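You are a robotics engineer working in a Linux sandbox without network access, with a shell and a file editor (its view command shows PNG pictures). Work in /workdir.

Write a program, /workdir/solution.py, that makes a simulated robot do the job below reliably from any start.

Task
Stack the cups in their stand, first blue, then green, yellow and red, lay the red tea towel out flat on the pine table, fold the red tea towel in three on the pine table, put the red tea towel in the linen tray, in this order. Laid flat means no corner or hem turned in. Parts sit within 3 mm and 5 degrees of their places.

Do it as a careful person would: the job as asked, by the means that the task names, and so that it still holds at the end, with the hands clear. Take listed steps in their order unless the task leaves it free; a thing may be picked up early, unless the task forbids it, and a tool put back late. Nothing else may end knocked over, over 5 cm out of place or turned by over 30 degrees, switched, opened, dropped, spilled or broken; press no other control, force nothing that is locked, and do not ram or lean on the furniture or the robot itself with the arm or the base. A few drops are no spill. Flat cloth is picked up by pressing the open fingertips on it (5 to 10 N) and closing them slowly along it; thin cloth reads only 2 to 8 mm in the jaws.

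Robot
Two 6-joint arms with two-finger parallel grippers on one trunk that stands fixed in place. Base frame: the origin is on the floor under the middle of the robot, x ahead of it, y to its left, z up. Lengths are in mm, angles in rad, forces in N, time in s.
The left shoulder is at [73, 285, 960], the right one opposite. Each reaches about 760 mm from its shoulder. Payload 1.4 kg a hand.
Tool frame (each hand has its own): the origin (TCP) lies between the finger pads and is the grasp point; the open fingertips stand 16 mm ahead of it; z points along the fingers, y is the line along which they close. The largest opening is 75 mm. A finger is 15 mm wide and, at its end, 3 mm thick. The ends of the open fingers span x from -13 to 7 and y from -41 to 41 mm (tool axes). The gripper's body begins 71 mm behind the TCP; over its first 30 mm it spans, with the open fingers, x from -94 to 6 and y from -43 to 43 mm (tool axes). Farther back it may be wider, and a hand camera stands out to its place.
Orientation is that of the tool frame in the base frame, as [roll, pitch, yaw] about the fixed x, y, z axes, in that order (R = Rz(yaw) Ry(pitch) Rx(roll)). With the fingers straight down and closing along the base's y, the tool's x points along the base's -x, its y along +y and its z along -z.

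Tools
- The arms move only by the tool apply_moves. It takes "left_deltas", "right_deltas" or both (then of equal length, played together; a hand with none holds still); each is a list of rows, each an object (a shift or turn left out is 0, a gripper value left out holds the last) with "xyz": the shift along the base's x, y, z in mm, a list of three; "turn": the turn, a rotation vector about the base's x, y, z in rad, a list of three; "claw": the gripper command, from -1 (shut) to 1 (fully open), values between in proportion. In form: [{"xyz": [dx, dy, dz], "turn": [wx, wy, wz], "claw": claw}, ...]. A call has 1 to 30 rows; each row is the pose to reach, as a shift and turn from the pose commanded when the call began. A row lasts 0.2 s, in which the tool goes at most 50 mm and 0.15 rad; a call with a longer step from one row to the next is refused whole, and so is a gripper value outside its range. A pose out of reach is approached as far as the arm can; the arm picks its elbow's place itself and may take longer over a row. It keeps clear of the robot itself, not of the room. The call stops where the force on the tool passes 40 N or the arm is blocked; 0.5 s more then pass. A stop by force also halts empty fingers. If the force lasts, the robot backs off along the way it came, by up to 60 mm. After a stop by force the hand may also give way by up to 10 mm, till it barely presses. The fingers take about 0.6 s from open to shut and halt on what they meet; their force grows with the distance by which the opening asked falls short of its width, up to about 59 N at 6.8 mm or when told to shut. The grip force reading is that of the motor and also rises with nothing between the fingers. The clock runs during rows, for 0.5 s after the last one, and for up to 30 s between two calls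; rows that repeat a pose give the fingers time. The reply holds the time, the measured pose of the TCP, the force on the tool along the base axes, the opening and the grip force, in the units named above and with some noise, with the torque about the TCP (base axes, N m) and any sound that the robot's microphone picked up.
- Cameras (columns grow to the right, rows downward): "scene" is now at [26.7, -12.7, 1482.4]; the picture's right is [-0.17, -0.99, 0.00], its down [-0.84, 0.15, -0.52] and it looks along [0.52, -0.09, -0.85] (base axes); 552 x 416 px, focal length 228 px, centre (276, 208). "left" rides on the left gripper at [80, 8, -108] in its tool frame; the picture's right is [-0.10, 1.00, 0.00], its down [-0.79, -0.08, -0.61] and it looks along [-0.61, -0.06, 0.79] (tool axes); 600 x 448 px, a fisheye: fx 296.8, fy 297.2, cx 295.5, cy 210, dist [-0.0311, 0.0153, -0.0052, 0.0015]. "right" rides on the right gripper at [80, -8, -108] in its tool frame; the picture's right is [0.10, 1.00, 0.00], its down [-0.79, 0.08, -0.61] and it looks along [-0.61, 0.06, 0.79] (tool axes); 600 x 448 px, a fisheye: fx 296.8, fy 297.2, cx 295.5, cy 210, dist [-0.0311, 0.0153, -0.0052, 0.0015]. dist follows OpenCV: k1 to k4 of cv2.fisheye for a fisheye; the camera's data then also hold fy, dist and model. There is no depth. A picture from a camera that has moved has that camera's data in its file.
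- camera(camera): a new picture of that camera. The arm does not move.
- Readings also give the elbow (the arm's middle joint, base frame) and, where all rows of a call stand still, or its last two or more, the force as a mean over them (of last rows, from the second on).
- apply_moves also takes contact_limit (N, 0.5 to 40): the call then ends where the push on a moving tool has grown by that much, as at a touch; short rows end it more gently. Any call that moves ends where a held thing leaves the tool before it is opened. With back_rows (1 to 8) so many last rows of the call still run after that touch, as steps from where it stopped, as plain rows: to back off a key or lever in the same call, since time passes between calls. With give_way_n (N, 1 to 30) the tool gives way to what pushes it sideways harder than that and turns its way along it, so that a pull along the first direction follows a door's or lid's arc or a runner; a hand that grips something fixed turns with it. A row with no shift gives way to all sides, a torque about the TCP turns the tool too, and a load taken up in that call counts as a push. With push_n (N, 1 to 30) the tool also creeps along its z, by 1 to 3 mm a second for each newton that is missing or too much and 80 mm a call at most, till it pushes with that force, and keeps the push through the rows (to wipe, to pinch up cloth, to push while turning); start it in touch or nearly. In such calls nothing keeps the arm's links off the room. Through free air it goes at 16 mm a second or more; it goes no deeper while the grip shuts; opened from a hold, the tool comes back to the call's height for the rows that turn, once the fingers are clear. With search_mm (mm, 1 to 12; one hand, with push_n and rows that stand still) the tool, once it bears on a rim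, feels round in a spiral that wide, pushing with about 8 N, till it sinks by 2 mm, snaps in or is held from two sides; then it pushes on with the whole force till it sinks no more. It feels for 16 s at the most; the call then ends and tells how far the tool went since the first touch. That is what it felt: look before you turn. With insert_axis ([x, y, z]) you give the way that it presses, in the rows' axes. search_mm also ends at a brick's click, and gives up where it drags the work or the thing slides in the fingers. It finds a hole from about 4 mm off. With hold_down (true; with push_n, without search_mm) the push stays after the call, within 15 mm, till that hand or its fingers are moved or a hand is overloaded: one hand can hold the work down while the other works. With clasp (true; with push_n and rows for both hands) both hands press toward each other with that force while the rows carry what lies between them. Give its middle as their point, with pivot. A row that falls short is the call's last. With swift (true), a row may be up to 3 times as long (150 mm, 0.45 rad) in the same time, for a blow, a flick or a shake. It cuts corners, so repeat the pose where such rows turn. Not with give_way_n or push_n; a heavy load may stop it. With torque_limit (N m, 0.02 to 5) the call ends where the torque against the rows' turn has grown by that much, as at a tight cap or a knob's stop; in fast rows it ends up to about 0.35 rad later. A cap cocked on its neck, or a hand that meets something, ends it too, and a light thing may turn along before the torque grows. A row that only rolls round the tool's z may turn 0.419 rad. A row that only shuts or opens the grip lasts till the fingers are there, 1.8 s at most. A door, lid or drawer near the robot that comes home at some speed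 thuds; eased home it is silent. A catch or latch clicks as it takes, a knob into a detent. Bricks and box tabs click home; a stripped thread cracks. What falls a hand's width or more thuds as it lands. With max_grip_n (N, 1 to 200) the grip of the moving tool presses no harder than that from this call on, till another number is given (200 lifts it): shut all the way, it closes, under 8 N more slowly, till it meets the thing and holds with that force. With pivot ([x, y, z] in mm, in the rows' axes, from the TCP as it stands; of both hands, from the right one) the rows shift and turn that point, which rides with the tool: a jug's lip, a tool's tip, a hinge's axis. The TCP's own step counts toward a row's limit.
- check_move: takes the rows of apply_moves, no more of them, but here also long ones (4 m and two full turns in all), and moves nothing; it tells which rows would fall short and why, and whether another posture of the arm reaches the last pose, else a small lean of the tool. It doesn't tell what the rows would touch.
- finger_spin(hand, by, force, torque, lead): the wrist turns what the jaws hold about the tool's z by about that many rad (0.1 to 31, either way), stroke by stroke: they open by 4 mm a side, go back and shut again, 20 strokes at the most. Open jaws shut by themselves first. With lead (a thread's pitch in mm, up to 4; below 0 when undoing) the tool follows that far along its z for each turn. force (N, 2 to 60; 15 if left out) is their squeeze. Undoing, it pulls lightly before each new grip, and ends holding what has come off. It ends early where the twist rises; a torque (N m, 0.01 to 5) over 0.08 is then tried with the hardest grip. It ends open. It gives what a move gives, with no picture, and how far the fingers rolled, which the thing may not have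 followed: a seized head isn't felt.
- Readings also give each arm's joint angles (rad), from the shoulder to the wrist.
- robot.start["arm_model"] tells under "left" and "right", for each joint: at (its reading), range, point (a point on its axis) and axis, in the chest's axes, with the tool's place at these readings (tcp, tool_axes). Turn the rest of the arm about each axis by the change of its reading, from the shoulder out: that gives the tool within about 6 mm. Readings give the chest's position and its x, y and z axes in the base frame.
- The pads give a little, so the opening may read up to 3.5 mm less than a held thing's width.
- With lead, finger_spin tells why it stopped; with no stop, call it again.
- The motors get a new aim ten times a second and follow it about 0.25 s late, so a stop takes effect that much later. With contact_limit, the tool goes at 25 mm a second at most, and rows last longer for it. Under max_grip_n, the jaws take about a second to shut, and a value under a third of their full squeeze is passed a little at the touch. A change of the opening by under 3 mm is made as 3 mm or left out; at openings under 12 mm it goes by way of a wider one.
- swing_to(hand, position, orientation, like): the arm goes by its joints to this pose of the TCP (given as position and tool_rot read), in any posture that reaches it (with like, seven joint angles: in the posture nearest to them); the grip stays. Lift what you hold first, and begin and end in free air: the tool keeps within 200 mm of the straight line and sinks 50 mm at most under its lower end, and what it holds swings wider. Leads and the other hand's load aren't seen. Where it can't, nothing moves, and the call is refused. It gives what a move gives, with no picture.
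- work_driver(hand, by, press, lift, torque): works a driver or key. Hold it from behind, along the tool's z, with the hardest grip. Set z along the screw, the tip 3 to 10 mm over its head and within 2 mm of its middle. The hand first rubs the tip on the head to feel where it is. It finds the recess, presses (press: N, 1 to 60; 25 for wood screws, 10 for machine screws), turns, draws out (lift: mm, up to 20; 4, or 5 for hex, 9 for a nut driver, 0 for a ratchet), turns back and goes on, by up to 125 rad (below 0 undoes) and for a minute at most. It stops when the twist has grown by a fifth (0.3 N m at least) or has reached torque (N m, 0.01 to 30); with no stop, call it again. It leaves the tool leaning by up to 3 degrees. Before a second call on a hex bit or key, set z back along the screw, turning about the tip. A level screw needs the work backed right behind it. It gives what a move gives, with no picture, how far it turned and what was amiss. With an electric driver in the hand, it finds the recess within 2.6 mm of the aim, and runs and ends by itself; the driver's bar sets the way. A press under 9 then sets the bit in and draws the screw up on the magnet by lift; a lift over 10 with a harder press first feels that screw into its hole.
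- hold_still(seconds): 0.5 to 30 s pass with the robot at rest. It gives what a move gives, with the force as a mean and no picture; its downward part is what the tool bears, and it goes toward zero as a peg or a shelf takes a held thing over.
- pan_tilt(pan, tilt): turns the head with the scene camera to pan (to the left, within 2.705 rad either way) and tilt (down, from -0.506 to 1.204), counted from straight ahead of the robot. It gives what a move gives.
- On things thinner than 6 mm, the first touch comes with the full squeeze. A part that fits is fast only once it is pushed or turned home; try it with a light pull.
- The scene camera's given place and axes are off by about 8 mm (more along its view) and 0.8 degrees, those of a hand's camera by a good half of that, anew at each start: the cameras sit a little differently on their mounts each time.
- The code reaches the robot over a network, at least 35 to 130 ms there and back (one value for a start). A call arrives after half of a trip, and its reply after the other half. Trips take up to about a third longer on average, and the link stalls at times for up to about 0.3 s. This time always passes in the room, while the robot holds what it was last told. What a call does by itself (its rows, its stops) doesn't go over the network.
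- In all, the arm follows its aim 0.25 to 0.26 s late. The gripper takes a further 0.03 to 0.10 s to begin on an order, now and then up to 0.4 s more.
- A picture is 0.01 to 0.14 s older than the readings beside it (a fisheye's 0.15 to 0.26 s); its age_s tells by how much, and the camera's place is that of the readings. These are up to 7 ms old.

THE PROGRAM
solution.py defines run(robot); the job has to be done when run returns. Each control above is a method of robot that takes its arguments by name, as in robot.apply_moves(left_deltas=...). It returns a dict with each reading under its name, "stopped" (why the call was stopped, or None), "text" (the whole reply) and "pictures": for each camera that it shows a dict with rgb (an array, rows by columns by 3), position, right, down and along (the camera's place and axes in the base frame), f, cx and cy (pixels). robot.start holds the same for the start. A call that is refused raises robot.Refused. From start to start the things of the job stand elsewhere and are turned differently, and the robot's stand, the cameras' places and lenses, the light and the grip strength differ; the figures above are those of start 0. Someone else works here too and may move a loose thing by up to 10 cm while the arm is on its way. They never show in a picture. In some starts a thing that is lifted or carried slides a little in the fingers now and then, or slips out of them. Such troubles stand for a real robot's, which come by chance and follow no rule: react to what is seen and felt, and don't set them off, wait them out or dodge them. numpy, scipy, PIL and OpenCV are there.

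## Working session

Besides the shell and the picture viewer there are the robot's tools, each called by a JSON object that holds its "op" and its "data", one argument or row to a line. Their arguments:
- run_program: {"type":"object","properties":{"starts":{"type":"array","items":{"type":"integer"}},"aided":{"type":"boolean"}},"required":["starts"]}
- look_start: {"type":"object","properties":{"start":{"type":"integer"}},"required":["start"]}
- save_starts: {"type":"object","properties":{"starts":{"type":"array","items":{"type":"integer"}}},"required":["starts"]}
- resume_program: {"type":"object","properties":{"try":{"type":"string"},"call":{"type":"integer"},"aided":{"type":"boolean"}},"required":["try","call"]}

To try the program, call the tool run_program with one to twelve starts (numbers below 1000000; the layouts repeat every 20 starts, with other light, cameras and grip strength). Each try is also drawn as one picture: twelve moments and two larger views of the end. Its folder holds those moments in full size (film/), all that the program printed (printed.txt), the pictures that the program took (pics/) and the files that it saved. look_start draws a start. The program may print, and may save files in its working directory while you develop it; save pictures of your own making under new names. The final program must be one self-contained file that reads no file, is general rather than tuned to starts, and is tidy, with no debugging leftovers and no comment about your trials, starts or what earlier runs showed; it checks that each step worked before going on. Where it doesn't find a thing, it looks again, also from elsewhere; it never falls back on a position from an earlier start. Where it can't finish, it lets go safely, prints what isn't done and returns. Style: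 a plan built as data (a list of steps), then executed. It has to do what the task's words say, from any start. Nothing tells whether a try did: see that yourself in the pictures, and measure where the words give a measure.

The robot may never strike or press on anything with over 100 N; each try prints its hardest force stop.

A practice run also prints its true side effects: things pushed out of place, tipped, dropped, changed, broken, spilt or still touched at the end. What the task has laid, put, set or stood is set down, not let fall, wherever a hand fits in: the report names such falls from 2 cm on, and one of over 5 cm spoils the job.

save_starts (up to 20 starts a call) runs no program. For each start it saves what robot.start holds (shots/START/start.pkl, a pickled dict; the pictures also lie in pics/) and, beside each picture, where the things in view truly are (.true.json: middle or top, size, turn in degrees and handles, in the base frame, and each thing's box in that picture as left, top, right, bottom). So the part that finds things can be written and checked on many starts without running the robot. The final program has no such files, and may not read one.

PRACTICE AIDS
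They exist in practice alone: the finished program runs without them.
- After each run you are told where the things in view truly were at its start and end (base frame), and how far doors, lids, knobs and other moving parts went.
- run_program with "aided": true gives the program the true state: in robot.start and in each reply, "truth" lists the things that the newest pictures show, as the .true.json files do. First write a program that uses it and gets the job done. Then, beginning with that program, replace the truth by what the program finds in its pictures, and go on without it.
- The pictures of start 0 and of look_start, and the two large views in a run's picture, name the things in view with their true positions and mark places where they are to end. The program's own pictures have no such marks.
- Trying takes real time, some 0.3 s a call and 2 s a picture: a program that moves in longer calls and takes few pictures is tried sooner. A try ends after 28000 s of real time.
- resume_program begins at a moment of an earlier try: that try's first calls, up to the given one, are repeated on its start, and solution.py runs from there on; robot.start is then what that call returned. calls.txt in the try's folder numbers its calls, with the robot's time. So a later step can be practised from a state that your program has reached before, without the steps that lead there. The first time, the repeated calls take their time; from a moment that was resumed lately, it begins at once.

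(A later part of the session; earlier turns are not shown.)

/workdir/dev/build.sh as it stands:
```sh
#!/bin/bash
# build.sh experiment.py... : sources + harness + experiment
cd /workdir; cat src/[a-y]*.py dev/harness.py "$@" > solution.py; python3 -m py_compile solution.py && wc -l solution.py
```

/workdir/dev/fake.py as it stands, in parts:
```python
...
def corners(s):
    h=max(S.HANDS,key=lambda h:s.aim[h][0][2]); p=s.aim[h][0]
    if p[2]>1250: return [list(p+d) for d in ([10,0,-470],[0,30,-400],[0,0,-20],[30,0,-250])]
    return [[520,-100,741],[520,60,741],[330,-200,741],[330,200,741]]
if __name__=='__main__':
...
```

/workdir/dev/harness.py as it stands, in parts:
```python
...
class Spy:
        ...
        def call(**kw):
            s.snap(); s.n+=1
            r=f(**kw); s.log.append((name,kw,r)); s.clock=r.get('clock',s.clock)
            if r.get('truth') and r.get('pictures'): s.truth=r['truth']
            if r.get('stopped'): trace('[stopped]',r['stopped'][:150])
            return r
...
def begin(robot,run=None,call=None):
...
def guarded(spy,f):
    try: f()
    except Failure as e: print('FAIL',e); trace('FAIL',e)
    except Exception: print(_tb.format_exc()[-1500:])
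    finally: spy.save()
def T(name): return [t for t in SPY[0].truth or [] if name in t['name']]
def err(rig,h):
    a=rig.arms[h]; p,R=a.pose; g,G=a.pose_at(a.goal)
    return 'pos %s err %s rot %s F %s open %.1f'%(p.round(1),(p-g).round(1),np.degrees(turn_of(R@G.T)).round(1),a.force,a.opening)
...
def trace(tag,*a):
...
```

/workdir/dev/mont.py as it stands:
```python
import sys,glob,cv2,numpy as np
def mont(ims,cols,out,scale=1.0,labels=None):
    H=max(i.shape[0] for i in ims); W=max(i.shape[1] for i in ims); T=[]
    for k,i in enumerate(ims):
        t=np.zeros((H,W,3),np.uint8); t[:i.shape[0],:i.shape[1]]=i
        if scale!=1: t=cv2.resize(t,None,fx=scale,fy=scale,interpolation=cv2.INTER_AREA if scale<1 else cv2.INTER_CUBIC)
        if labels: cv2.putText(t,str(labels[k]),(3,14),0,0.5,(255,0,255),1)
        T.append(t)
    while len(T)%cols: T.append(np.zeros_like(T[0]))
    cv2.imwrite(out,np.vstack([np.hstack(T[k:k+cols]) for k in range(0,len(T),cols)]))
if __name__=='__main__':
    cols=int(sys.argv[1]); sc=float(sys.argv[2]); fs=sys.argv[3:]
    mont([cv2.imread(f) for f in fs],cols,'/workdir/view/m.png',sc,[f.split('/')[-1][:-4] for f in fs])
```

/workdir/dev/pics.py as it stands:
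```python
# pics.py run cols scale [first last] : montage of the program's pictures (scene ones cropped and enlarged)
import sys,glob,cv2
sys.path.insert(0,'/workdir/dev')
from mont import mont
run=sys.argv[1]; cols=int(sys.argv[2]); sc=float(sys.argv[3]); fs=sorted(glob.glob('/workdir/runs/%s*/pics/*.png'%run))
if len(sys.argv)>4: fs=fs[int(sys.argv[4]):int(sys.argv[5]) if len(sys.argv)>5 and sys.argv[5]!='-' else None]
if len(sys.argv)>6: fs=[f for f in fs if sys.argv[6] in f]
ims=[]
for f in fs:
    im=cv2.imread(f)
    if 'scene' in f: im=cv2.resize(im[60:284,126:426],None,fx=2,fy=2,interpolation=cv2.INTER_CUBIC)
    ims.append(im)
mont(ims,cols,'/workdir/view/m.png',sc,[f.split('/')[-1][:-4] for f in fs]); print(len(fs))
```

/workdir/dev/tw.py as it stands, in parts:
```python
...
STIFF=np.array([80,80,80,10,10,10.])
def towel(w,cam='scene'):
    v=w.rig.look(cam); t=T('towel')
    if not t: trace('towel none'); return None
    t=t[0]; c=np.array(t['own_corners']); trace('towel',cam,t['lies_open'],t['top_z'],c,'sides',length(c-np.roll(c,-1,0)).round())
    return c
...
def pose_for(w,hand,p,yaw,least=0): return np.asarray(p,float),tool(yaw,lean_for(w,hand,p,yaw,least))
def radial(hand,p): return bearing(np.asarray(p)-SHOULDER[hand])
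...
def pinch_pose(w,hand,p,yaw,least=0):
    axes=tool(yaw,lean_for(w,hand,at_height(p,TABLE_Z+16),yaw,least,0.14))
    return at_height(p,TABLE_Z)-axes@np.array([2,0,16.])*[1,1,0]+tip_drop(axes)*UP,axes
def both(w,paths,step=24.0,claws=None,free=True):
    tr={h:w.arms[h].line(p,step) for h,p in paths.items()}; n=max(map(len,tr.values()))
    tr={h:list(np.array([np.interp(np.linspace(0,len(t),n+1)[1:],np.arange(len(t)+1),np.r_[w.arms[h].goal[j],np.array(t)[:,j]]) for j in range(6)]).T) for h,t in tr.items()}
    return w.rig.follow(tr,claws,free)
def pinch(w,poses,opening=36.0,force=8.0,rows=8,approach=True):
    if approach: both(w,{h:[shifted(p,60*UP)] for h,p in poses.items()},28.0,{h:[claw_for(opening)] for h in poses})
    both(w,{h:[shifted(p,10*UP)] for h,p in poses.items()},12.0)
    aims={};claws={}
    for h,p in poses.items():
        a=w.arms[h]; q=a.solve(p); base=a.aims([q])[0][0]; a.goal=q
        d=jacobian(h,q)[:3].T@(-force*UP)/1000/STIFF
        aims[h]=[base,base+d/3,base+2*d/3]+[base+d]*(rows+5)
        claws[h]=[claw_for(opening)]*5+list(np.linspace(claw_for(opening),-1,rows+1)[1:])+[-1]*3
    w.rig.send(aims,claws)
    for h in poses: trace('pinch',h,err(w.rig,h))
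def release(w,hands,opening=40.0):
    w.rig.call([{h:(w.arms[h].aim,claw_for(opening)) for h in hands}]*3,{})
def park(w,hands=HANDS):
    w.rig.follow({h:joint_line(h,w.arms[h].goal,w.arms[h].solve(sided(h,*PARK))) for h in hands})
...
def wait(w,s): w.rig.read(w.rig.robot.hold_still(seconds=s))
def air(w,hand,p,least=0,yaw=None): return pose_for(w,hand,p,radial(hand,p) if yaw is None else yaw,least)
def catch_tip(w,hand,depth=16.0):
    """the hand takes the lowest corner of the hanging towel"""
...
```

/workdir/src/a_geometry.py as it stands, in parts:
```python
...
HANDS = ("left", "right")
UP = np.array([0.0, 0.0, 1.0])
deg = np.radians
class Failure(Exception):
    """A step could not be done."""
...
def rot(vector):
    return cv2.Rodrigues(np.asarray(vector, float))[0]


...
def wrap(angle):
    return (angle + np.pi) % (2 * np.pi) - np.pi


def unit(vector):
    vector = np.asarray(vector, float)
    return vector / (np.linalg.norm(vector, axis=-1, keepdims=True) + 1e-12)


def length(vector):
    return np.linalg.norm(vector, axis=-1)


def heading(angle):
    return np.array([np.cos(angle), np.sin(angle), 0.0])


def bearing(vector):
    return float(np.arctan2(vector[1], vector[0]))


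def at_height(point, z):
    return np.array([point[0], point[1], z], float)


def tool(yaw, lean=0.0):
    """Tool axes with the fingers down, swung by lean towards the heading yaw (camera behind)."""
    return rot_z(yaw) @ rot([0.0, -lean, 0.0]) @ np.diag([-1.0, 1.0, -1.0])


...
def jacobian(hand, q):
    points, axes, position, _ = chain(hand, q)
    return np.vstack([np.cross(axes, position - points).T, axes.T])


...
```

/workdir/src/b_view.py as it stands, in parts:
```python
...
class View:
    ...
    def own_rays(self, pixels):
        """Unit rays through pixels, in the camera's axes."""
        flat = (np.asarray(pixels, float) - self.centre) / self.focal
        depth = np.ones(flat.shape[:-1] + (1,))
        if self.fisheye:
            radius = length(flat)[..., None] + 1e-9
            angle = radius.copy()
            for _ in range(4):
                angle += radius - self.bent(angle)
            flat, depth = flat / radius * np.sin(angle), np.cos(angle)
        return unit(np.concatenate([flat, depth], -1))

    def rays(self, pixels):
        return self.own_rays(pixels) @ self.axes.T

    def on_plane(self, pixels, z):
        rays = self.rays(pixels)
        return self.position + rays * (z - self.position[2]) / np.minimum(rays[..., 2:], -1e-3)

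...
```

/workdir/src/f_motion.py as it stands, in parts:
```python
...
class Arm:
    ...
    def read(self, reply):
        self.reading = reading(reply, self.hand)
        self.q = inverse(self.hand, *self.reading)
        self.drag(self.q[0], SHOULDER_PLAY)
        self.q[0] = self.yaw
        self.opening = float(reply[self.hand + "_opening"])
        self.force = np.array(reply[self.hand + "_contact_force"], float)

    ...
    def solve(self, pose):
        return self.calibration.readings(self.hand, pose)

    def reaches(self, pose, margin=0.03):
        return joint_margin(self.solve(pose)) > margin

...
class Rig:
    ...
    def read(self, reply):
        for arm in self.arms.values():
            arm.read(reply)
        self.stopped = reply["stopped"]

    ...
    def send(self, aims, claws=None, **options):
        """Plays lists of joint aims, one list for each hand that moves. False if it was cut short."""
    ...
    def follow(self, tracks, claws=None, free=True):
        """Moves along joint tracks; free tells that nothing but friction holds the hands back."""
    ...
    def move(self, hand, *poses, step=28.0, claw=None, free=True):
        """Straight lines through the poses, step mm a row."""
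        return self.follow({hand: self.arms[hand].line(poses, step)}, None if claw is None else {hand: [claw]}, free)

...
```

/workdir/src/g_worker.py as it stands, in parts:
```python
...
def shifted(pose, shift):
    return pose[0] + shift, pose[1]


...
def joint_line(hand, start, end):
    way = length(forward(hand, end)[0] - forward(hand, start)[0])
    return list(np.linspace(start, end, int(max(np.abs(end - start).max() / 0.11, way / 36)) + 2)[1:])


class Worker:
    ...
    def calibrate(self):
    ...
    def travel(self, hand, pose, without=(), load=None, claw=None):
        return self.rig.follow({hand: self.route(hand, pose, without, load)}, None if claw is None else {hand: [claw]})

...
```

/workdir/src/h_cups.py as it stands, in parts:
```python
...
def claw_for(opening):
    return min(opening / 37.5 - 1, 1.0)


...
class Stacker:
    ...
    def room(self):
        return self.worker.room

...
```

```bash
cd /workdir; head -9 runs/015_start12/trace.txt | cut -c1-220; head -6 runs/015_start15/trace.txt | cut -c1-220; cat runs/015_start13/trace.txt | cut -c1-220; python3 dev/pics.py 015_start13 4 0.62 -14
```

```text
27 25s towel scene 0.22 815.0 [[ 489.   31.  746.] [ 443. -110.  742.] [ 501. -166.  755.] [ 566.   -4.  741.]] sides [148.  82. 175.  85.]
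30 55s [stopped] stopped in row 8 (left hand): the held thing left the tool; the commanded pose is now the measured one
31 56s pinch left pos [477.1 -39.6 769. ] err [ 0.8 -0.6  2.1] rot [-0.1 -0.1 -0. ] F [ 1.8 -1.4  0.2] open 30.0
34 64s towel scene 0.23 812.0 [[ 481.   21.  742.] [ 444. -111.  742.] [ 508. -172.  757.] [ 570.   -8.  741.]] sides [137.  90. 176.  94.]
35 69s [stopped] stopped in row 23 (right hand): the force on the tool passed its limit at 50 N (the readings are from after the stop); the commanded pose is now the m
37 70s towel right 0.22 809.0 [[ 485.   46.  741.] [ 427.  -79.  742.] [ 469. -126.  760.] [ 569.   -7.  741.]] sides [138.  66. 157.  99.]
38 71s [stopped] stopped in row 5 (right hand): the force on the tool passed its limit at 47 N (the readings are from after the stop); the commanded pose is now the me
40 72s towel right 0.22 807.0 [[ 485.   46.  741.] [ 427.  -79.  741.] [ 470. -130.  759.] [ 569.   -7.  741.]] sides [138.  69. 159.  99.]
41 74s caught pos [ 474.7 -120.1  793.6] err [ 0.2 -0.9  0.4] rot [-0.1 -0.1 -0.3] F [-0.2  0.2  0.7] open 0.0
27 25s towel scene 0.22 806.0 [[ 437.   51.  741.] [ 412.  -96.  741.] [ 447. -139.  749.] [ 540.   33.  741.]] sides [149.  56. 196. 105.]
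30 57s [stopped] stopped in row 10 (left hand): the held thing left the tool; the commanded pose is now the measured one
31 58s pinch left pos [434.7 -12.6 765.2] err [-0.2  0.5  0.2] rot [0.2 0.  0.1] F [-1.3  1.1  0.5] open 16.9
34 66s towel scene 0.22 802.0 [[ 455.   53.  741.] [ 414.  -95.  741.] [ 465. -148.  744.] [ 478.  -11.  741.]] sides [154.  74. 138.  68.]
35 70s [stopped] stopped in row 20 (right hand): the force on the tool passed its limit at 53 N (the readings are from after the stop); the commanded pose is now the m
37 71s towel right 0.22 802.0 [[ 455.   53.  741.] [ 414.  -95.  741.] [ 465. -148.  744.] [ 478.  -11.  741.]] sides [154.  74. 138.  68.]
27 28s towel scene 0.2 808.0 [[528. 118. 741.] [457. -12. 742.] [483. -83. 755.] [610.  30. 741.]] sides [148.  77. 171. 120.]
30 65s pinch left pos [495.3  33.1 765.9] err [-3.7 -5.4  4. ] rot [-1.6  0.9  0.1] F [-2.1  1.7 12.1] open 4.4
33 74s towel scene 0.07 1401.0 [[ 495.   -9. 1323.] [ 433.  -15. 1181.] [ 463.  -78. 1056.] [ 520.   -7. 1236.]] sides [155. 143. 202.  91.]
35 77s towel right 0.07 1401.0 [[ 495.  -10. 1323.] [ 433.  -16. 1181.] [ 462.  -77. 1056.] [ 519.   -8. 1235.]] sides [155. 142. 200.  91.]
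37 80s towel right 0.07 1401.0 [[ 495.  -11. 1323.] [ 433.  -16. 1181.] [ 462.  -78. 1055.] [ 519.   -9. 1235.]] sides [155. 143. 201.  91.]
38 82s caught pos [ 462.1  -77.  1068.8] err [ 0.1 -0.  -3.2] rot [-0.5  0.3  0.1] F [-1.6  0.   0.4] open 1.6
39 82s towel right 0.07 1401.0 [[ 495.  -11. 1323.] [ 435.  -18. 1180.] [ 453.  -77. 1056.] [ 519.   -9. 1235.]] sides [155. 138. 203.  91.]
41 86s towel scene 0.13 1276.0 [[ 417.   99. 1168.] [ 445.  -42. 1053.] [ 391.  -99. 1221.] [ 414.   65. 1077.]] sides [184. 185. 219.  97.]
46 96s towel scene 0.11 1449.0 [[ 409.   57.  974.] [ 508.  -45. 1239.] [ 449.    7. 1386.] [ 482.  -28. 1067.]] sides [301. 167. 323. 146.]
48 100s towel left 0.1 1448.0 [[ 411.   52.  973.] [ 509.  -43. 1239.] [ 449.    7. 1386.] [ 485.  -27. 1067.]] sides [299. 166. 323. 143.]
50 103s towel left 0.1 1448.0 [[ 411.   53.  973.] [ 508.  -43. 1238.] [ 449.    7. 1386.] [ 484.  -27. 1067.]] sides [298. 167. 323. 143.]
51 105s caught pos [410.1  53.8 986.5] err [-0.9  1.8 -2.5] rot [ 0.3  0.2 -0.2] F [ 0.   1.5 -0.7] open 1.4
52 105s towel left 0.1 1448.0 [[ 422.   42.  975.] [ 506.  -45. 1238.] [ 449.    7. 1386.] [ 479.  -25. 1066.]] sides [289. 167. 323. 127.]
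54 110s towel scene 0.23 1132.0 [[ 481.  232. 1077.] [ 512.  -87.  893.] [ 468. -161. 1097.] [ 500.  125.  843.]] sides [370. 221. 384. 258.]
55 111s F 215 pos [ 483.5  253.1 1098.1] err [ 3.5 -0.5 -1.9] rot [-0. -0.  0.] F [ 2.4 -1.   1. ] open 1.3 pos [ 484.2 -174.7 1098. ] err [ 4.2  1.8 -2. ] rot [ 0.3 -0.7  0.1] F [4.  2.  3.3] open 1.6
56 112s F 230 pos [ 483.3  268.1 1096. ] err [ 3.3 -0.4 -4. ] rot [ 0.   0.1 -0.2] F [-2.1  0.7 -1.9] open 1.3 pos [ 479.  -191.4 1101. ] err [-1.   0.1  1. ] rot [ 0.2 -0.5 -0.2] F [-0.8  0.5  0.7] open 1.6
57 113s F 245 pos [ 476.2  282.2 1095.2] err [-3.8 -1.4 -4.8] rot [-0.4  1.1 -0.3] F [-2.9 -1.1 -3.4] open 1.3 pos [ 478.8 -203.6 1099.4] err [-1.2  2.8 -0.6] rot [0.5 0.3 0.6] F [5.1 2.8 2.8] open 1.6
58 113s towel scene 0.13 1130.0 [[ 477.  277. 1073.] [ 514.  -62.  919.] [ 468. -200. 1097.] [ 518.  116.  868.]] sides [374. 230. 393. 264.]
14
```

View /workdir/view/m.png

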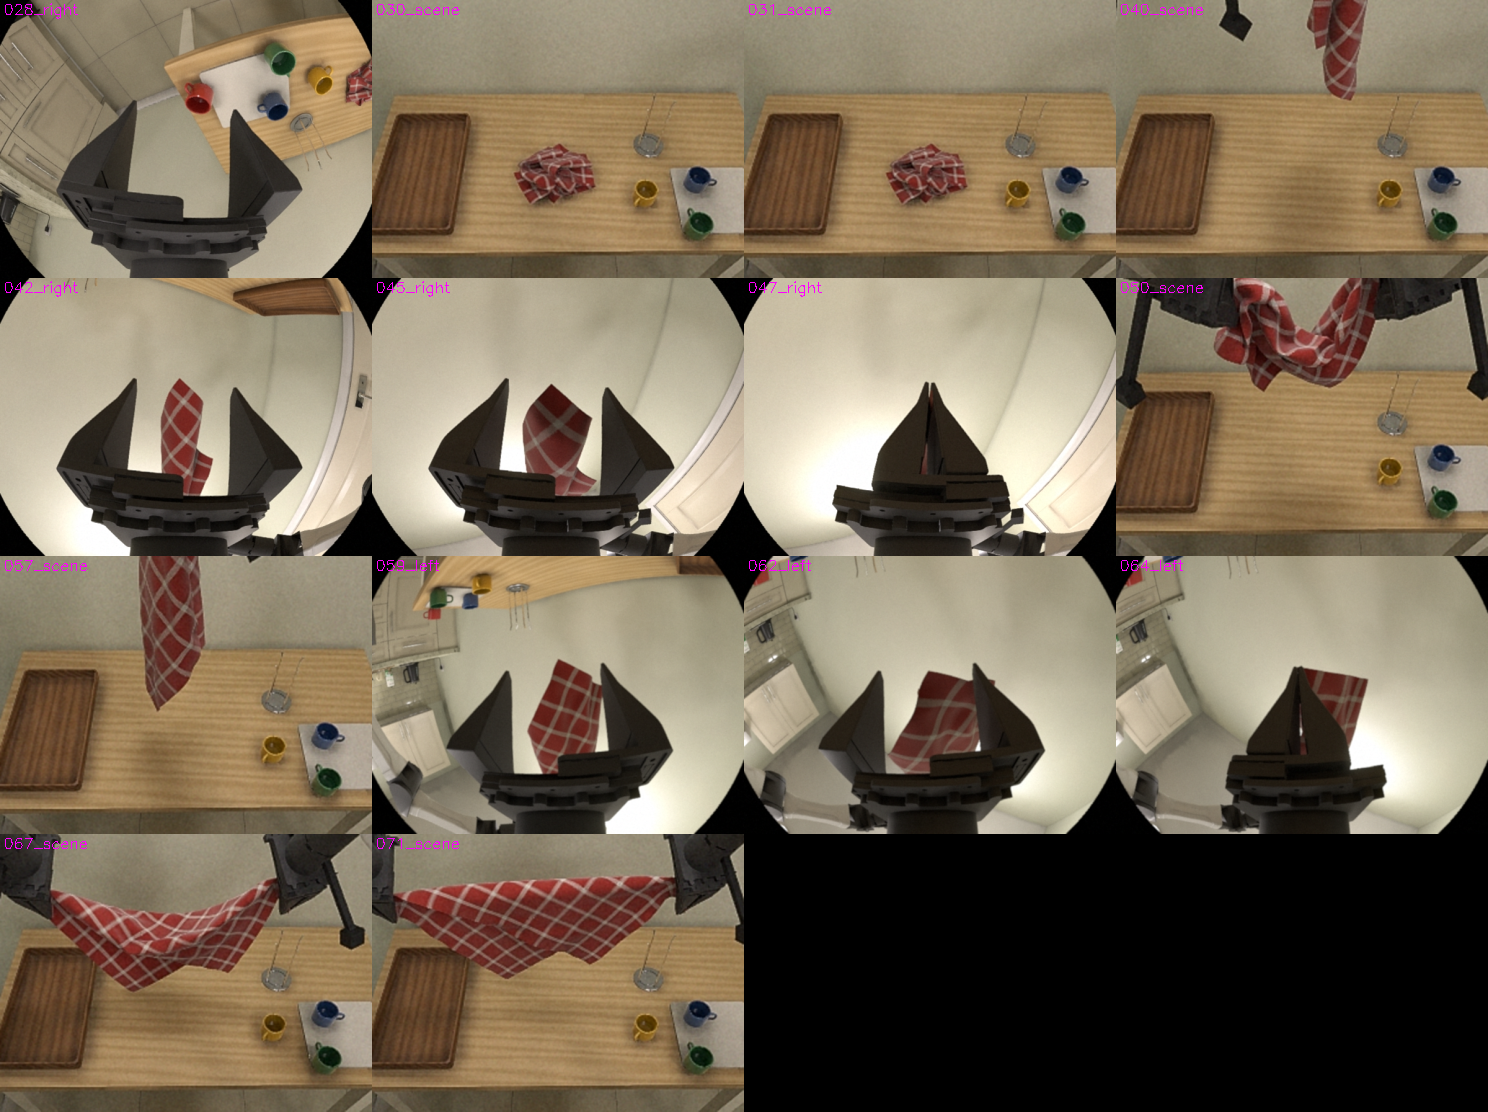

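```bash
cd /workdir; python3 - <<'E'
s=open('dev/tw.py').read()
old=s[s.index("    aims={};claws={}"):s.index("def release")]
new='''    for _ in range(4):
        aims={};claws={}
        for h,p in poses.items():
            a=w.arms[h]; q=a.solve(p); a.goal=q
            if _==0: a.base=a.aims([q])[0][0]
            base=a.base; d=jacobian(h,q)[:3].T@(-force*UP)/1000/STIFF; c=claw_for(min(opening,a.opening+1) if _ else opening)
            aims[h]=[base,base+d/3,base+2*d/3]+[base+d]*(rows+5)
            claws[h]=[c]*5+list(np.linspace(c,-1,rows+1)[1:])+[-1]*3
        if w.rig.send(aims,claws): break
    for h in poses: trace('pinch',h,err(w.rig,h))
'''
s=s.replace(old,new)
s+='''
def pair(w,x,yc,half,z,least=0,yaw=None):
    return {h:air(w,h,(x,yc+SIDE[h]*half,z),least,None if yaw is None else -SIDE[h]*deg(yaw)) for h in HANDS}
def path(*pairs): return {h:[p[h] for p in pairs] for h in HANDS}
'''
open('dev/tw.py','w').write(s)
E
cat > dev/e7.py <<'E'
def run(robot):
    spy,w=begin(robot,'015_start13',58)
    def f():
        rig=w.rig; yc=110
        both(w,path(pair(w,590,yc,245,1010),pair(w,520,yc,245,940),pair(w,440,yc,245,860),pair(w,380,yc,245,830)),18); c=towel(w)
        release(w,['left'],75); rig.move('left',shifted(w.arms['left'].pose,100*UP)); park(w,['left']); c=towel(w)
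        p=c[1]+20*unit([-0.9,0.2,0]); yaw=radial('left',p)
        pose=pinch_pose(w,'left',p,yaw); w.travel('left',shifted(pose,100*UP),claw=0.0); towel(w,'left'); pinch(w,{'left':pose},30); towel(w,'left')
        both(w,path({'left':shifted(pose,100*UP),'right':air(w,'right',(420,-125,900))},pair(w,500,20,110,1230))); towel(w)
        for half in (120,130,140):
            both(w,path(pair(w,500,20,half,1230)),free=False); trace('F',half,err(rig,'left'),err(rig,'right'))
        towel(w)
    guarded(spy,f)
E
dev/build.sh dev/tw.py dev/e7.py; python3 dev/fake.py 015_start13 58 | grep -v towel | cut -c1-200
```

```text
1675 solution.py
  margin 67 left -0.006 [507.  62. 821.] [-0.51  1.28  0.41  1.34  0.06  0.03]
  margin 71 left -0.096 [ 498.  131. 1225.] [-0.4   0.31  0.74  1.05  0.07  0.02]
160.5 1229.2] err [ 0.8  0.5 -0.8] rot [ 0.1 -0.1  0.2] F [-2.9 -1.1 -3.4] open 2.0 pos [ 498.2 -120.6 1230.6] err [-1.8 -0.6  0.6] rot [ 0.2  0.1 -0.1] F [5.1 2.8 2.8] open 75.0
```

{"op": "resume_program", "data": {
  "try": "015_start13",
  "call": 58,
  "aided": true
}}

```text
start 13: the program ran to its end; ended at 149 s after 18 calls; force stops 0; side effects: tea towel is still touched; picture: runs/016_start13/film.png
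truly, at the start (base frame, mm): wire cup stand middle [613.0, -238.0, 815.0], turned 66.0 degrees; stacking cup middle [478.0, -339.0, 771.0], turned -104.0 degrees; stacking cup middle [368.0, -303.0, 771.0], turned 18.0 degrees; stacking cup middle [442.0, -195.0, 763.0], turned 138.0 degrees; stacking cup middle [388.0, -487.0, 767.0], turned -165.0 degrees; red tea towel middle [517.0, 10.0, 759.0], its own corners [[528.0, 118.0, 741.0], [457.0, -12.0, 742.0], [483.0, -83.0, 755.0], [610.0, 30.0, 741.0]], 20% lying open; linen tray top [530.0, 345.0, 746.0], turned -90.0 degrees; draining board middle [445.0, -375.0, 744.0], turned -90.0 degrees
truly, at the end (base frame, mm): wire cup stand middle [613.0, -238.0, 815.0], turned 66.0 degrees; stacking cup middle [478.0, -339.0, 771.0], turned -104.0 degrees; stacking cup middle [368.0, -303.0, 771.0], turned 18.0 degrees; stacking cup middle [442.0, -195.0, 763.0], turned 138.0 degrees; stacking cup middle [388.0, -487.0, 767.0], turned -165.0 degrees; red tea towel middle [485.0, 22.0, 1095.0], its own corners [[482.0, 49.0, 838.0], [525.0, 130.0, 1216.0], [484.0, -98.0, 1216.0], [476.0, 87.0, 952.0]], 10% lying open; linen tray top [530.0, 345.0, 746.0], turned -90.0 degrees
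truly, parts that move: door turns from 0 (shut) to 100 (open) degrees: 0 at the start, 0 to 0 on the way, 0 at the end
```

```bash
cd /workdir; cat runs/016_start13/trace.txt | cut -c1-250; python3 dev/pics.py 016_start13 3 0.7 -6
```

```text
60 120s towel scene 0.37 841.0 [[ 377.  350.  804.] [ 551.   22.  741.] [ 377. -131.  829.] [ 591.  200.  748.]] sides [377. 248. 402. 267.]
64 125s towel scene 0.45 841.0 [[ 387.  347.  747.] [ 558.   12.  741.] [ 377. -131.  829.] [ 590.  200.  749.]] sides [376. 247. 402. 251.]
66 130s towel left 0.45 841.0 [[ 387.  347.  747.] [ 558.   12.  741.] [ 377. -131.  829.] [ 590.  200.  749.]] sides [376. 247. 402. 251.]
69 139s pinch left pos [534.9  16.5 764.7] err [-0.3 -1.8  2.2] rot [-0.7 -0.   0. ] F [-0.5 -0.6 11.4] open 1.9
70 139s towel left 0.46 841.0 [[ 380.  340.  747.] [ 562.   12.  741.] [ 376. -131.  829.] [ 595.  197.  749.]] sides [375. 251. 402. 258.]
72 145s towel scene 0.1 1279.0 [[ 487.   25.  827.] [ 529.  120. 1202.] [ 494.  -91. 1226.] [ 485.   63.  936.]] sides [389. 215. 328. 115.]
73 146s F 120 pos [ 499.6  136.6 1233. ] err [-0.4 -3.3  3. ] rot [-0.7 -0.6 -0.5] F [-2.6 -1.  -2.3] open 1.9 pos [ 497.8  -96.3 1226.4] err [-2.2  3.7 -3.6] rot [-0.2  0.8  0.8] F [4.  4.3 3.3] open 1.6
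74 147s F 130 pos [ 501.5  139.7 1235.9] err [  1.6 -10.2   5.9] rot [-1.5 -1.1 -1.8] F [ 3.2 -3.4  3.2] open 1.9 pos [ 495.5 -100.2 1225.8] err [-4.5  9.8 -4.2] rot [0.3 1.  2.1] F [3.2 4.9 2.7] open 1.6
75 148s F 140 pos [ 499.4  141.4 1237.7] err [ -0.6 -18.6   7.7] rot [-2.4 -1.  -3.2] F [ 2.9 -6.2  4.3] open 1.9 pos [ 494.8 -102.8 1224.2] err [-5.2 17.2 -5.8] rot [0.8 1.1 3.4] F [1.5 5.6 0.8] open 1.6
76 148s towel scene 0.1 1269.0 [[ 481.   49.  838.] [ 525.  130. 1216.] [ 484.  -98. 1216.] [ 475.   87.  952.]] sides [389. 232. 322. 120.]
6
```

View /workdir/view/m.png

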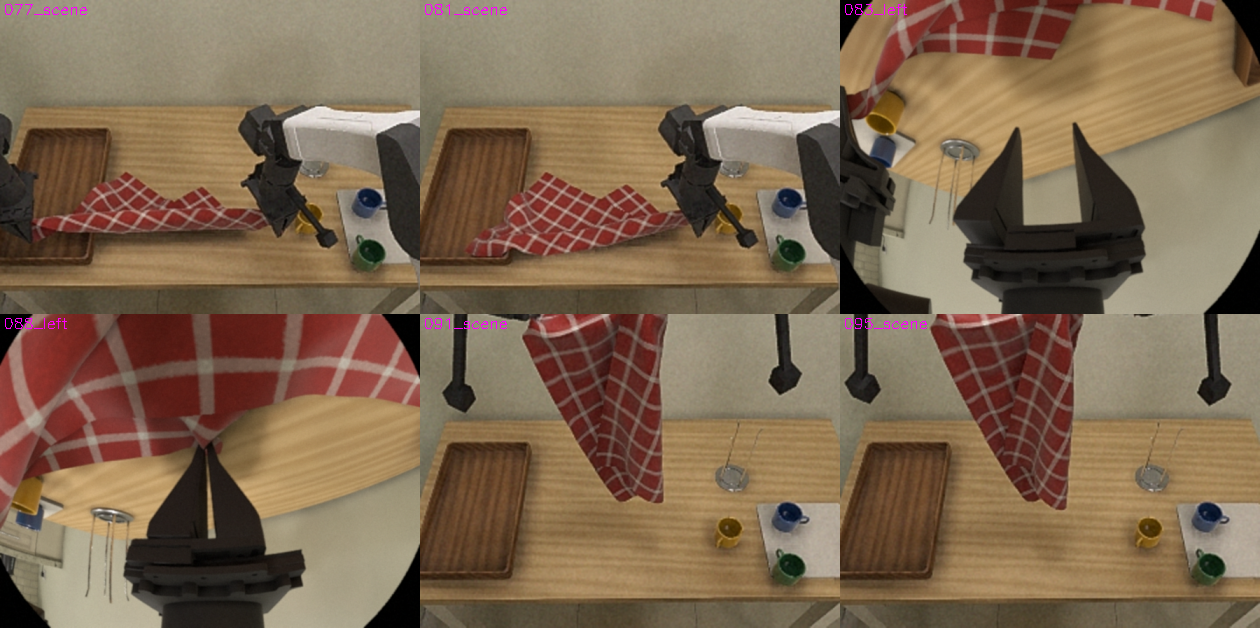

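```bash
cd /workdir; cat >> dev/tw.py <<'E'
def shake(w,offsets,hands=HANDS):
    rows=[{h:(shifted(w.arms[h].aim,np.array(o,float)),None) for h in hands} for o in offsets+[(0,0,0)]*2]
    return w.rig.call(rows,{'swift':True})
E
cat > dev/e8.py <<'E'
def run(robot):
    spy,w=begin(robot,'016_start13',76)
    def f():
        rig=w.rig
        def ok(c): return abs(c[0,1]-c[3,1])>200
        both(w,path(pair(w,480,20,124,1240)),free=False)
        for name,offs in (('z',[(0,0,-70),(0,0,30)]*3),('x',[(-50,0,0),(50,0,0)]*3),('x2',[(-60,0,0),(-60,0,0),(60,0,0),(60,0,0)]*2),('xz',[(-90,0,0),(-90,0,0),(-90,0,0),(50,0,40),(50,0,-80),(50,0,-80)])):
            shake(w,offs); wait(w,1.5); trace(name,err(rig,'left')); c=towel(w)
            if ok(c): break
        yc=20
        both(w,path(pair(w,660,yc,124,1200))); wait(w,2); towel(w)
        both(w,path(pair(w,660,yc,124,1160),pair(w,500,yc,124,980),pair(w,360,yc,124,810),pair(w,320,yc,124,768)),20); towel(w)
        release(w,HANDS,50); both(w,{h:[shifted(w.arms[h].pose,[-20,0,80])] for h in HANDS}); park(w); towel(w)
    guarded(spy,f)
E
dev/build.sh dev/tw.py dev/e8.py; python3 dev/fake.py 016_start13 76 | grep -v towel | cut -c1-200
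```

```text
1679 solution.py
  margin 78 left -0.33 [ 474.  146. 1238.] [-0.39  0.34  0.58  1.23  0.09  0.02]
  margin 78 right -0.298 [ 470. -104. 1252.] [ 0.44  0.3   0.66  1.1  -0.    0.07]
  margin 81 left -0.31 [ 474.  146. 1238.] [-0.39  0.34  0.58  1.23  0.09  0.02]
  margin 81 right -0.275 [ 470. -104. 1252.] [ 0.44  0.3   0.66  1.1  -0.    0.07]
  margin 84 left -0.352 [ 474.  146. 1238.] [-0.39  0.34  0.58  1.23  0.09  0.02]
  margin 84 right -0.316 [ 470. -104. 1252.] [ 0.44  0.3   0.66  1.1  -0.    0.07]
  margin 87 left -0.59 [ 474.  146. 1238.] [-0.39  0.34  0.58  1.23  0.09  0.02]
  margin 87 right -0.553 [ 470. -104. 1252.] [ 0.44  0.3   0.66  1.1  -0.    0.07]
 -200  741] [ 330  200  741]] sides [160. 322. 400. 355.]
```

{"op": "resume_program", "data": {
  "try": "016_start13",
  "call": 76,
  "aided": true
}}

```text
start 13: the program ran to its end; ended at 191 s after 27 calls; force stops 0; side effects: none; picture: runs/017_start13/film.png
truly, at the start (base frame, mm): wire cup stand middle [613.0, -238.0, 815.0], turned 66.0 degrees; stacking cup middle [478.0, -339.0, 771.0], turned -104.0 degrees; stacking cup middle [368.0, -303.0, 771.0], turned 18.0 degrees; stacking cup middle [442.0, -195.0, 763.0], turned 138.0 degrees; stacking cup middle [388.0, -487.0, 767.0], turned -165.0 degrees; red tea towel middle [517.0, 10.0, 759.0], its own corners [[528.0, 118.0, 741.0], [457.0, -12.0, 742.0], [483.0, -83.0, 755.0], [610.0, 30.0, 741.0]], 20% lying open; linen tray top [530.0, 345.0, 746.0], turned -90.0 degrees; draining board middle [445.0, -375.0, 744.0], turned -90.0 degrees
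truly, at the end (base frame, mm): wire cup stand middle [613.0, -238.0, 815.0], turned 66.0 degrees; stacking cup middle [478.0, -339.0, 771.0], turned -104.0 degrees; stacking cup middle [368.0, -303.0, 771.0], turned 18.0 degrees; stacking cup middle [442.0, -195.0, 763.0], turned 138.0 degrees; stacking cup middle [388.0, -487.0, 767.0], turned -165.0 degrees; red tea towel middle [412.0, 29.0, 750.0], its own corners [[642.0, 39.0, 742.0], [330.0, 132.0, 745.0], [331.0, -99.0, 741.0], [461.0, 69.0, 742.0]], 43% lying open; pine table top [564.0, -20.0, 740.0], turned -90.0 degrees; linen tray top [530.0, 345.0, 746.0], turned -90.0 degrees; draining board middle [445.0, -375.0, 744.0], turned -90.0 degrees; linen tray middle [530.0, 345.0, 757.0], turned -90.0 degrees; door middle [-50.0, 772.0, 999.0], turned to 0.0 degrees (shut 0.0, open 100.0)
truly, parts that move: door turns from 0 (shut) to 100 (open) degrees: 0 at the start, 0 to 0 on the way, 0 at the end
```

```bash
cd /workdir; cat runs/017_start13/trace.txt | cut -c1-250; python3 dev/pics.py 017_start13 4 0.62 -7
```

```text
81 156s z pos [ 477.1  132.9 1260.2] err [ 2.6 -4.9 -4.1] rot [-0.4  0.3 -0.7] F [ 0.6 -0.7  2.3] open 1.9
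82 156s towel scene 0.09 1304.0 [[ 471.   41.  860.] [ 503.  121. 1238.] [ 457.  -96. 1251.] [ 466.   75.  970.]] sides [388. 222. 329. 115.]
84 159s x pos [ 471.8  134.4 1267.9] err [-2.6 -3.3  3.5] rot [-0.8 -0.4 -0.7] F [ 0.2 -1.8  0.9] open 1.9
85 159s towel scene 0.09 1305.0 [[ 466.   49.  865.] [ 498.  122. 1246.] [ 458.  -97. 1252.] [ 460.   72.  970.]] sides [389. 223. 329. 108.]
87 163s x2 pos [ 481.   133.9 1265.7] err [ 6.5 -3.8  1.4] rot [-1.  -0.9 -1. ] F [ 0.  -1.4  1.2] open 1.9
88 163s towel scene 0.09 1305.0 [[ 495.   49.  865.] [ 508.  122. 1245.] [ 459.  -96. 1252.] [ 478.   75.  970.]] sides [387. 224. 330. 109.]
90 168s xz pos [ 447.9  136.2 1281. ] err [-26.6  -1.6  16.7] rot [-0.8 -0.7 -0.2] F [ 0.1 -0.8  0.2] open 2.0
91 168s towel scene 0.1 1319.0 [[ 434.   60.  877.] [ 474.  122. 1260.] [ 433.  -92. 1266.] [ 429.   74.  979.]] sides [390. 218. 332. 103.]
96 175s towel scene 0.09 1258.0 [[ 624.   44.  814.] [ 659.  120. 1205.] [ 611.  -91. 1198.] [ 605.   74.  920.]] sides [400. 217. 323. 112.]
99 183s towel scene 0.42 785.0 [[ 642.   38.  742.] [ 346.  130.  742.] [ 317. -102.  772.] [ 461.   69.  741.]] sides [310. 236. 226. 184.]
103 190s towel scene 0.43 784.0 [[642.  39. 742.] [330. 132. 745.] [331. -99. 741.] [461.  69. 742.]] sides [326. 231. 212. 183.]
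7
```

View /workdir/view/m.png

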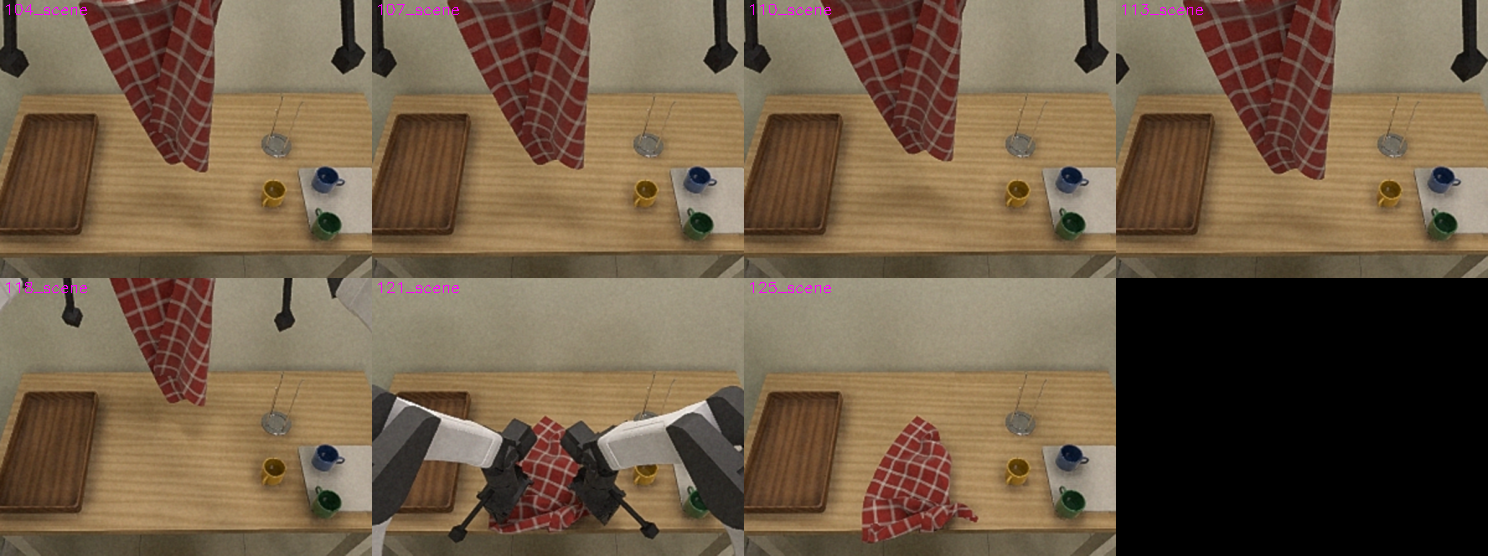

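```bash
cd /workdir; cat >> dev/tw.py <<'E'
L,W=410.,255.
def flat(v): return np.array([v[0],v[1],0.])
def toe(hand,p,phi,most=20): return phi+np.clip(wrap(radial(hand,p)-phi),-deg(most),deg(most))
def pinch_pair(w,pl,pr,opening=30,most=15,least=0,**kw):
    phi=bearing(pl-pr)-np.pi/2
    poses={h:pinch_pose(w,h,p,toe(h,p,phi,most),least) for h,p in (('left',pl),('right',pr))}
    trace('pair',pl,pr,np.degrees(phi))
    tr={}
    for h,p in poses.items():
        a=w.arms[h]; yaw=toe(h,p[0],phi,most); tr[h]=joint_line(h,a.goal,a.solve(pose_for(w,h,p[0]+110*UP,yaw,least)))
    w.rig.follow(tr,{h:[claw_for(opening)] for h in HANDS})
    pinch(w,poses,opening,**kw); return poses,length(flat(pl-pr))
def clear_off(w,back=0,hands=HANDS,opening=40):
    release(w,hands,opening)
    both(w,{h:[pose_for(w,h,w.arms[h].pose[0]+[back,0,25],bearing(w.arms[h].pose[1][:,1])-np.pi/2),pose_for(w,h,w.arms[h].pose[0]+[back,0,110],bearing(w.arms[h].pose[1][:,1])-np.pi/2)] for h in hands},20); park(w,hands)
def bar(w,x,yc,half,z,most=15,least=0):
    out={}
    for h in HANDS:
        p=np.array([x,yc+SIDE[h]*half,z],float); yaw=toe(h,p,0,most)
        for lean in deg(np.arange(least,115,2)):
            axes=tool(yaw,lean); pose=(p-16*axes[:,2],axes)
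            if w.arms[h].reaches(pose,0.08): break
        else: raise Failure('bar %s %s'%(h,p))
        out[h]=pose
    return out
def arc(w,yc,half,pts,step=16,**kw):
    fine=np.vstack([np.linspace(a,b,max(2,int(length(np.subtract(a,b))/50)+1))[1:] for a,b in zip(pts,pts[1:])])
    return both(w,path(*[bar(w,x,yc,half,z,**kw) for x,z in np.vstack([pts[0],fine])]),step)
def near_pair(c):
    i=np.argsort(c[:,0])[:2]; i=i[np.argsort(-c[i,1])]; return c[i[0]],c[i[1]]
def inset(a,b,side,along=16,inward=16):
    u=unit(flat(b-a)); n=side*np.cross(u,UP)
    return a+along*u+inward*n,b-along*u+inward*n
def spread(w):
    rig=w.rig; c=towel(w); x0=w.room.table.centre[0]-245
    p=at_height(c.mean(0),0)+[-20,25,0]; yaw=radial('left',p)
    pose=pinch_pose(w,'left',p,yaw); w.travel('left',shifted(pose,100*UP),claw=0.3); pinch(w,{'left':pose},50,approach=False)
    rig.move('left',shifted(pose,120*UP),air(w,'left',(420,p[1],1100)),air(w,'left',(450,0,1370)))
    catch_tip(w,'right')
    both(w,{'right':[air(w,'right',(430,-80,1100),70),air(w,'right',(400,-100,1230))],'left':[air(w,'left',(400,100,1280)),air(w,'left',(400,100,1230))]})
    release(w,['left'],75); park(w,['left']); rig.move('right',air(w,'right',(450,0,1400)))
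    catch_tip(w,'left')
    both(w,{'left':[air(w,'left',(430,130,1020),70),air(w,'left',(540,350,1040))],'right':[air(w,'right',(400,-130,1300)),air(w,'right',(540,-130,1040))]}); c=towel(w)
    if c[:,2].min()<770: raise Failure('lost')
    A=c[:,1].argmin(); xd=x0+70
    both(w,path(*[pair(w,xd+dx,110,242,z) for dx,z in ((200,1000),(140,930),(60,850),(0,805))]),20)
    rig.move('right',shifted(w.arms['right'].pose,-30*UP)); clear_off(w,opening=75); c=towel(w)
    B=min([(A+1)%4,(A+3)%4],key=lambda k:length(c[k]-c[A])); a=c[B]+W*unit(flat(c[A]-c[B]))
    pl,_=inset(c[B],a,1); _,pr=inset(c[B],a,1,70)
    poses,d=pinch_pair(w,pl,pr); half=d/2-8
    both(w,path({h:shifted(p,80*UP) for h,p in poses.items()},bar(w,440,0,half-10,1000),bar(w,x0+110,0,half,1210))); wait(w,1); c=towel(w)
    arc(w,0,half,[(x0+70,1200),(x0+70,1150),(min(x0+400,640),820),(min(x0+400,640),755)],20); clear_off(w); return towel(w)
def lay(w,c,yc=0):
    x0=w.room.table.centre[0]-245
    poses,d=pinch_pair(w,*inset(*near_pair(c),-1)); half=d/2-10
    xf=x0+440
    both(w,path({h:shifted(p,80*UP) for h,p in poses.items()},bar(w,x0+200,yc,half,1000),bar(w,xf-60,yc,half,1190),bar(w,xf-15,yc,half,1180))); wait(w,2); c=towel(w); trace('F',err(w.rig,'left'),err(w.rig,'right'))
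    arc(w,yc,half,[(xf-15,1180),(xf-15,1135),(x0+45,765),(x0+32,752)],18); c=towel(w)
    clear_off(w,-10); return towel(w)
def fold(w,c,variant):
    a,b=near_pair(c); yc=(a[1]+b[1])/2; xn=(a[0]+b[0])/2; t=L/3
    poses,d=pinch_pair(w,*inset(a,b,-1)); half=d/2-10
    arc(w,yc,half,[(xn+18,760),(xn+t,740+t-25),(xn+2*t-22,758)],12); clear_off(w,5); c=towel(w)
    a,b=a+[t,0,0],b+[t,0,0]
    poses,d=pinch_pair(w,*inset(a,b,-1,18,20)); half=d/2-10
    arc(w,yc,half,[(xn+t+20,755),(xn+30,755)],12); xn+=10
    if variant%2==0:
        arc(w,yc,half,[(xn+22,760),(xn+t,740+t-20),(xn+2*t-22,762)],12); clear_off(w,5); xm=xn+1.5*t
    else:
        clear_off(w,-10); c=towel(w); a,b=near_pair(c*[-1,1,1]); a,b=a*[-1,1,1],b*[-1,1,1]; xf=(a[0]+b[0])/2
        poses,d=pinch_pair(w,*inset(a,b,1)); half=d/2-10
        arc(w,yc,half,[(xf-18,760),(xf-t,740+t-20),(xf-2*t+25,762)],12); clear_off(w,-5); xm=xf-1.5*t
    return towel(w),xm
def carry(w,c,xm,variant):
    rig=w.rig; ye=c[:,1].max(); tray=w.room.tray.centre-[8,8]
    if variant//2%2==0: p=np.array([xm,ye-25,0]); yaw=deg(-90); op=60
    else: p=np.array([xm,ye-18,0]); yaw=deg(0); op=60
    pose=pinch_pose(w,'left',p,yaw)
    rig.follow({'left':joint_line('left',w.arms['left'].goal,w.arms['left'].solve(pose_for(w,'left',pose[0]+110*UP,yaw)))},{'left':[claw_for(op)]}); towel(w,'left')
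    pinch(w,{'left':pose},op,10,12)
    y2=yaw+deg(90)
    rig.move('left',pose_for(w,'left',p*[1,1,0]+[0,-100,870],yaw),pose_for(w,'left',p*[1,1,0]+[0,-200,1000],yaw*0.6),step=14); towel(w)
    rig.move('left',pose_for(w,'left',(tray[0]+60,(tray[1]+p[1]-200)/2,1070),yaw+deg(55)),pose_for(w,'left',(tray[0]+120,tray[1],1050),yaw+deg(90 if yaw else 40)),step=16); wait(w,1.5); towel(w)
    rig.move('left',*[pose_for(w,'left',(tray[0]+dx,tray[1],z),y2 if yaw else yw) for dx,z,yw in ((125,1000,deg(45)),(20,900,deg(70)),(-80,800,deg(90)),(-110,772,deg(90)))],step=14)
    clear_off(w,-5,['left'],60); towel(w)
E
cat > dev/e9.py <<'E'
FAKE=len(_sys.argv)>1 and 'fake' in _sys.argv[0]
def run(robot):
    spy,w=begin(robot,'013_start12',27) if FAKE else begin(robot)
    def f():
        if not FAKE: w.calibrate()
        variant={'12':0,'15':1,'14':2,'3':3,'16':0,'9':1}.get(_os.getcwd().split('start')[-1],int(_os.environ.get('V',0)))
        c=spread(w)
        x0=w.room.table.centre[0]-245
        rect=lambda:np.array([[x0+20,127,741],[x0+20,-127,741],[x0+430,-127,741],[x0+430,127,741.]])
        if FAKE: c=rect()
        a,b=near_pair(c)
        if abs(length(a-b)-W)>35: raise Failure('near edge')
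        c=lay(w,c)
        if FAKE: c=rect()
        elif T('towel')[0]['lies_open']<0.85: raise Failure('not flat')
        c,xm=fold(w,c,variant)
        carry(w,rect() if FAKE else c,xm,variant)
    guarded(spy,f)
E
python3 - <<'E'
s=open('/workdir/dev/fake.py').read()
s=s.replace("return [[520,-100,741],[520,60,741],[330,-200,741],[330,200,741]]","return [[290,-130,841],[510,7,841],[290,350,841],[510,240,841]]")
open('/workdir/dev/fake.py','w').write(s)
E
dev/build.sh dev/tw.py dev/e9.py; for v in 0 2; do V=$v python3 dev/fake.py 013_start12 27 200| cut -c1-200; done
```

```text
1768 solution.py
10    7  841] [ 290  350  841] [ 510  240  841]] sides [259. 407. 246. 430.]
122 223s towel scene 0 0 [[ 290 -130  841] [ 510    7  841] [ 290  350  841] [ 510  240  841]] sides [259. 407. 246. 430.]

FAIL reach left (np.float64(487.66943193866535), np.float64(101.56525035845783), 1070)
e 0 0 [[ 290 -130  841] [ 510    7  841] [ 290  350  841] [ 510  240  841]] sides [259. 407. 246. 430.]
114 200s FAIL reach left (np.float64(487.66943193866535), np.float64(101.56525035845783), 1070)
```

```bash
cd /workdir; python3 - <<'E'
s=open('/workdir/dev/tw.py').read()
old=s[s.index("    y2=yaw+deg(90)"):s.index("    clear_off(w,-5,['left'],60)")]
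new='''    H=lambda p,t:hang(w,'left',p,yaw+deg(t))
    rig.move('left',H(p*[1,1,0]+[0,-100,870],0),H(p*[1,1,0]+[0,-200,1000],10),step=14); towel(w)
    rig.move('left',H((tray[0]+60,(tray[1]+p[1]-200)/2,1070),50),H((tray[0]+120,tray[1],1050),90),step=16); wait(w,1.5); towel(w)
    rig.move('left',*[H((tray[0]+dx,tray[1],z),90) for dx,z in ((125,1000),(20,900),(-80,800),(-110,772))],step=14)
'''
s=s.replace(old,new)
s+='''
def hang(w,hand,p,yaw):
    p=np.array(p,float); axis=heading(radial(hand,p)-np.pi/2)
    for lean in deg(np.arange(0,115,2)):
        axes=rot(lean*axis)@tool(yaw); pose=(p-16*axes[:,2]-16*UP,axes)
        if w.arms[hand].reaches(pose,0.08): return pose
    raise Failure('hang %s %s'%(hand,p))
'''
s=s.replace("pose_for(w,h,w.arms[h].pose[0]+[back,0,25],bearing(w.arms[h].pose[1][:,1])-np.pi/2),pose_for(w,h,w.arms[h].pose[0]+[back,0,110],bearing(w.arms[h].pose[1][:,1])-np.pi/2)","shifted(w.arms[h].pose,[back,0,25]),hang(w,h,w.arms[h].pose[0]+[back,0,110],bearing(w.arms[h].pose[1][:,1])-np.pi/2)")
open('/workdir/dev/tw.py','w').write(s)
E
dev/build.sh dev/tw.py dev/e9.py; for v in 1 2; do V=$v python3 dev/fake.py 013_start12 27 100| cut -c1-200; done; python3 dev/fake.py 015_start13 27 100
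```

```text
1775 solution.py
  margin 71 right 0.008 [599. -83. 867.] [ 0.38  1.08  0.68  0.88 -0.01  0.11]
  margin 108 right 0.001 [493.  18. 814.] [ 0.64  1.29  0.42  1.21 -0.11  0.36]
0 [[ 290 -130  841] [ 510    7  841] [ 290  350  841] [ 510  240  841]] sides [259. 407. 246. 430.]

  margin 71 right 0.008 [599. -83. 867.] [ 0.38  1.08  0.68  0.88 -0.01  0.11]
  margin 105 right -0.096 [ 499. -103.  882.] [ 0.41  1.09  0.54  1.42 -0.01  0.14]
0 [[ 290 -130  841] [ 510    7  841] [ 290  350  841] [ 510  240  841]] sides [259. 407. 246. 430.]

  margin 105 right -0.041 [ 498. -104.  882.] [ 0.41  1.08  0.56  1.41 -0.01  0.14]
0 [[ 290 -130  841] [ 510    7  841] [ 290  350  841] [ 510  240  841]] sides [259. 407. 246. 430.]
```

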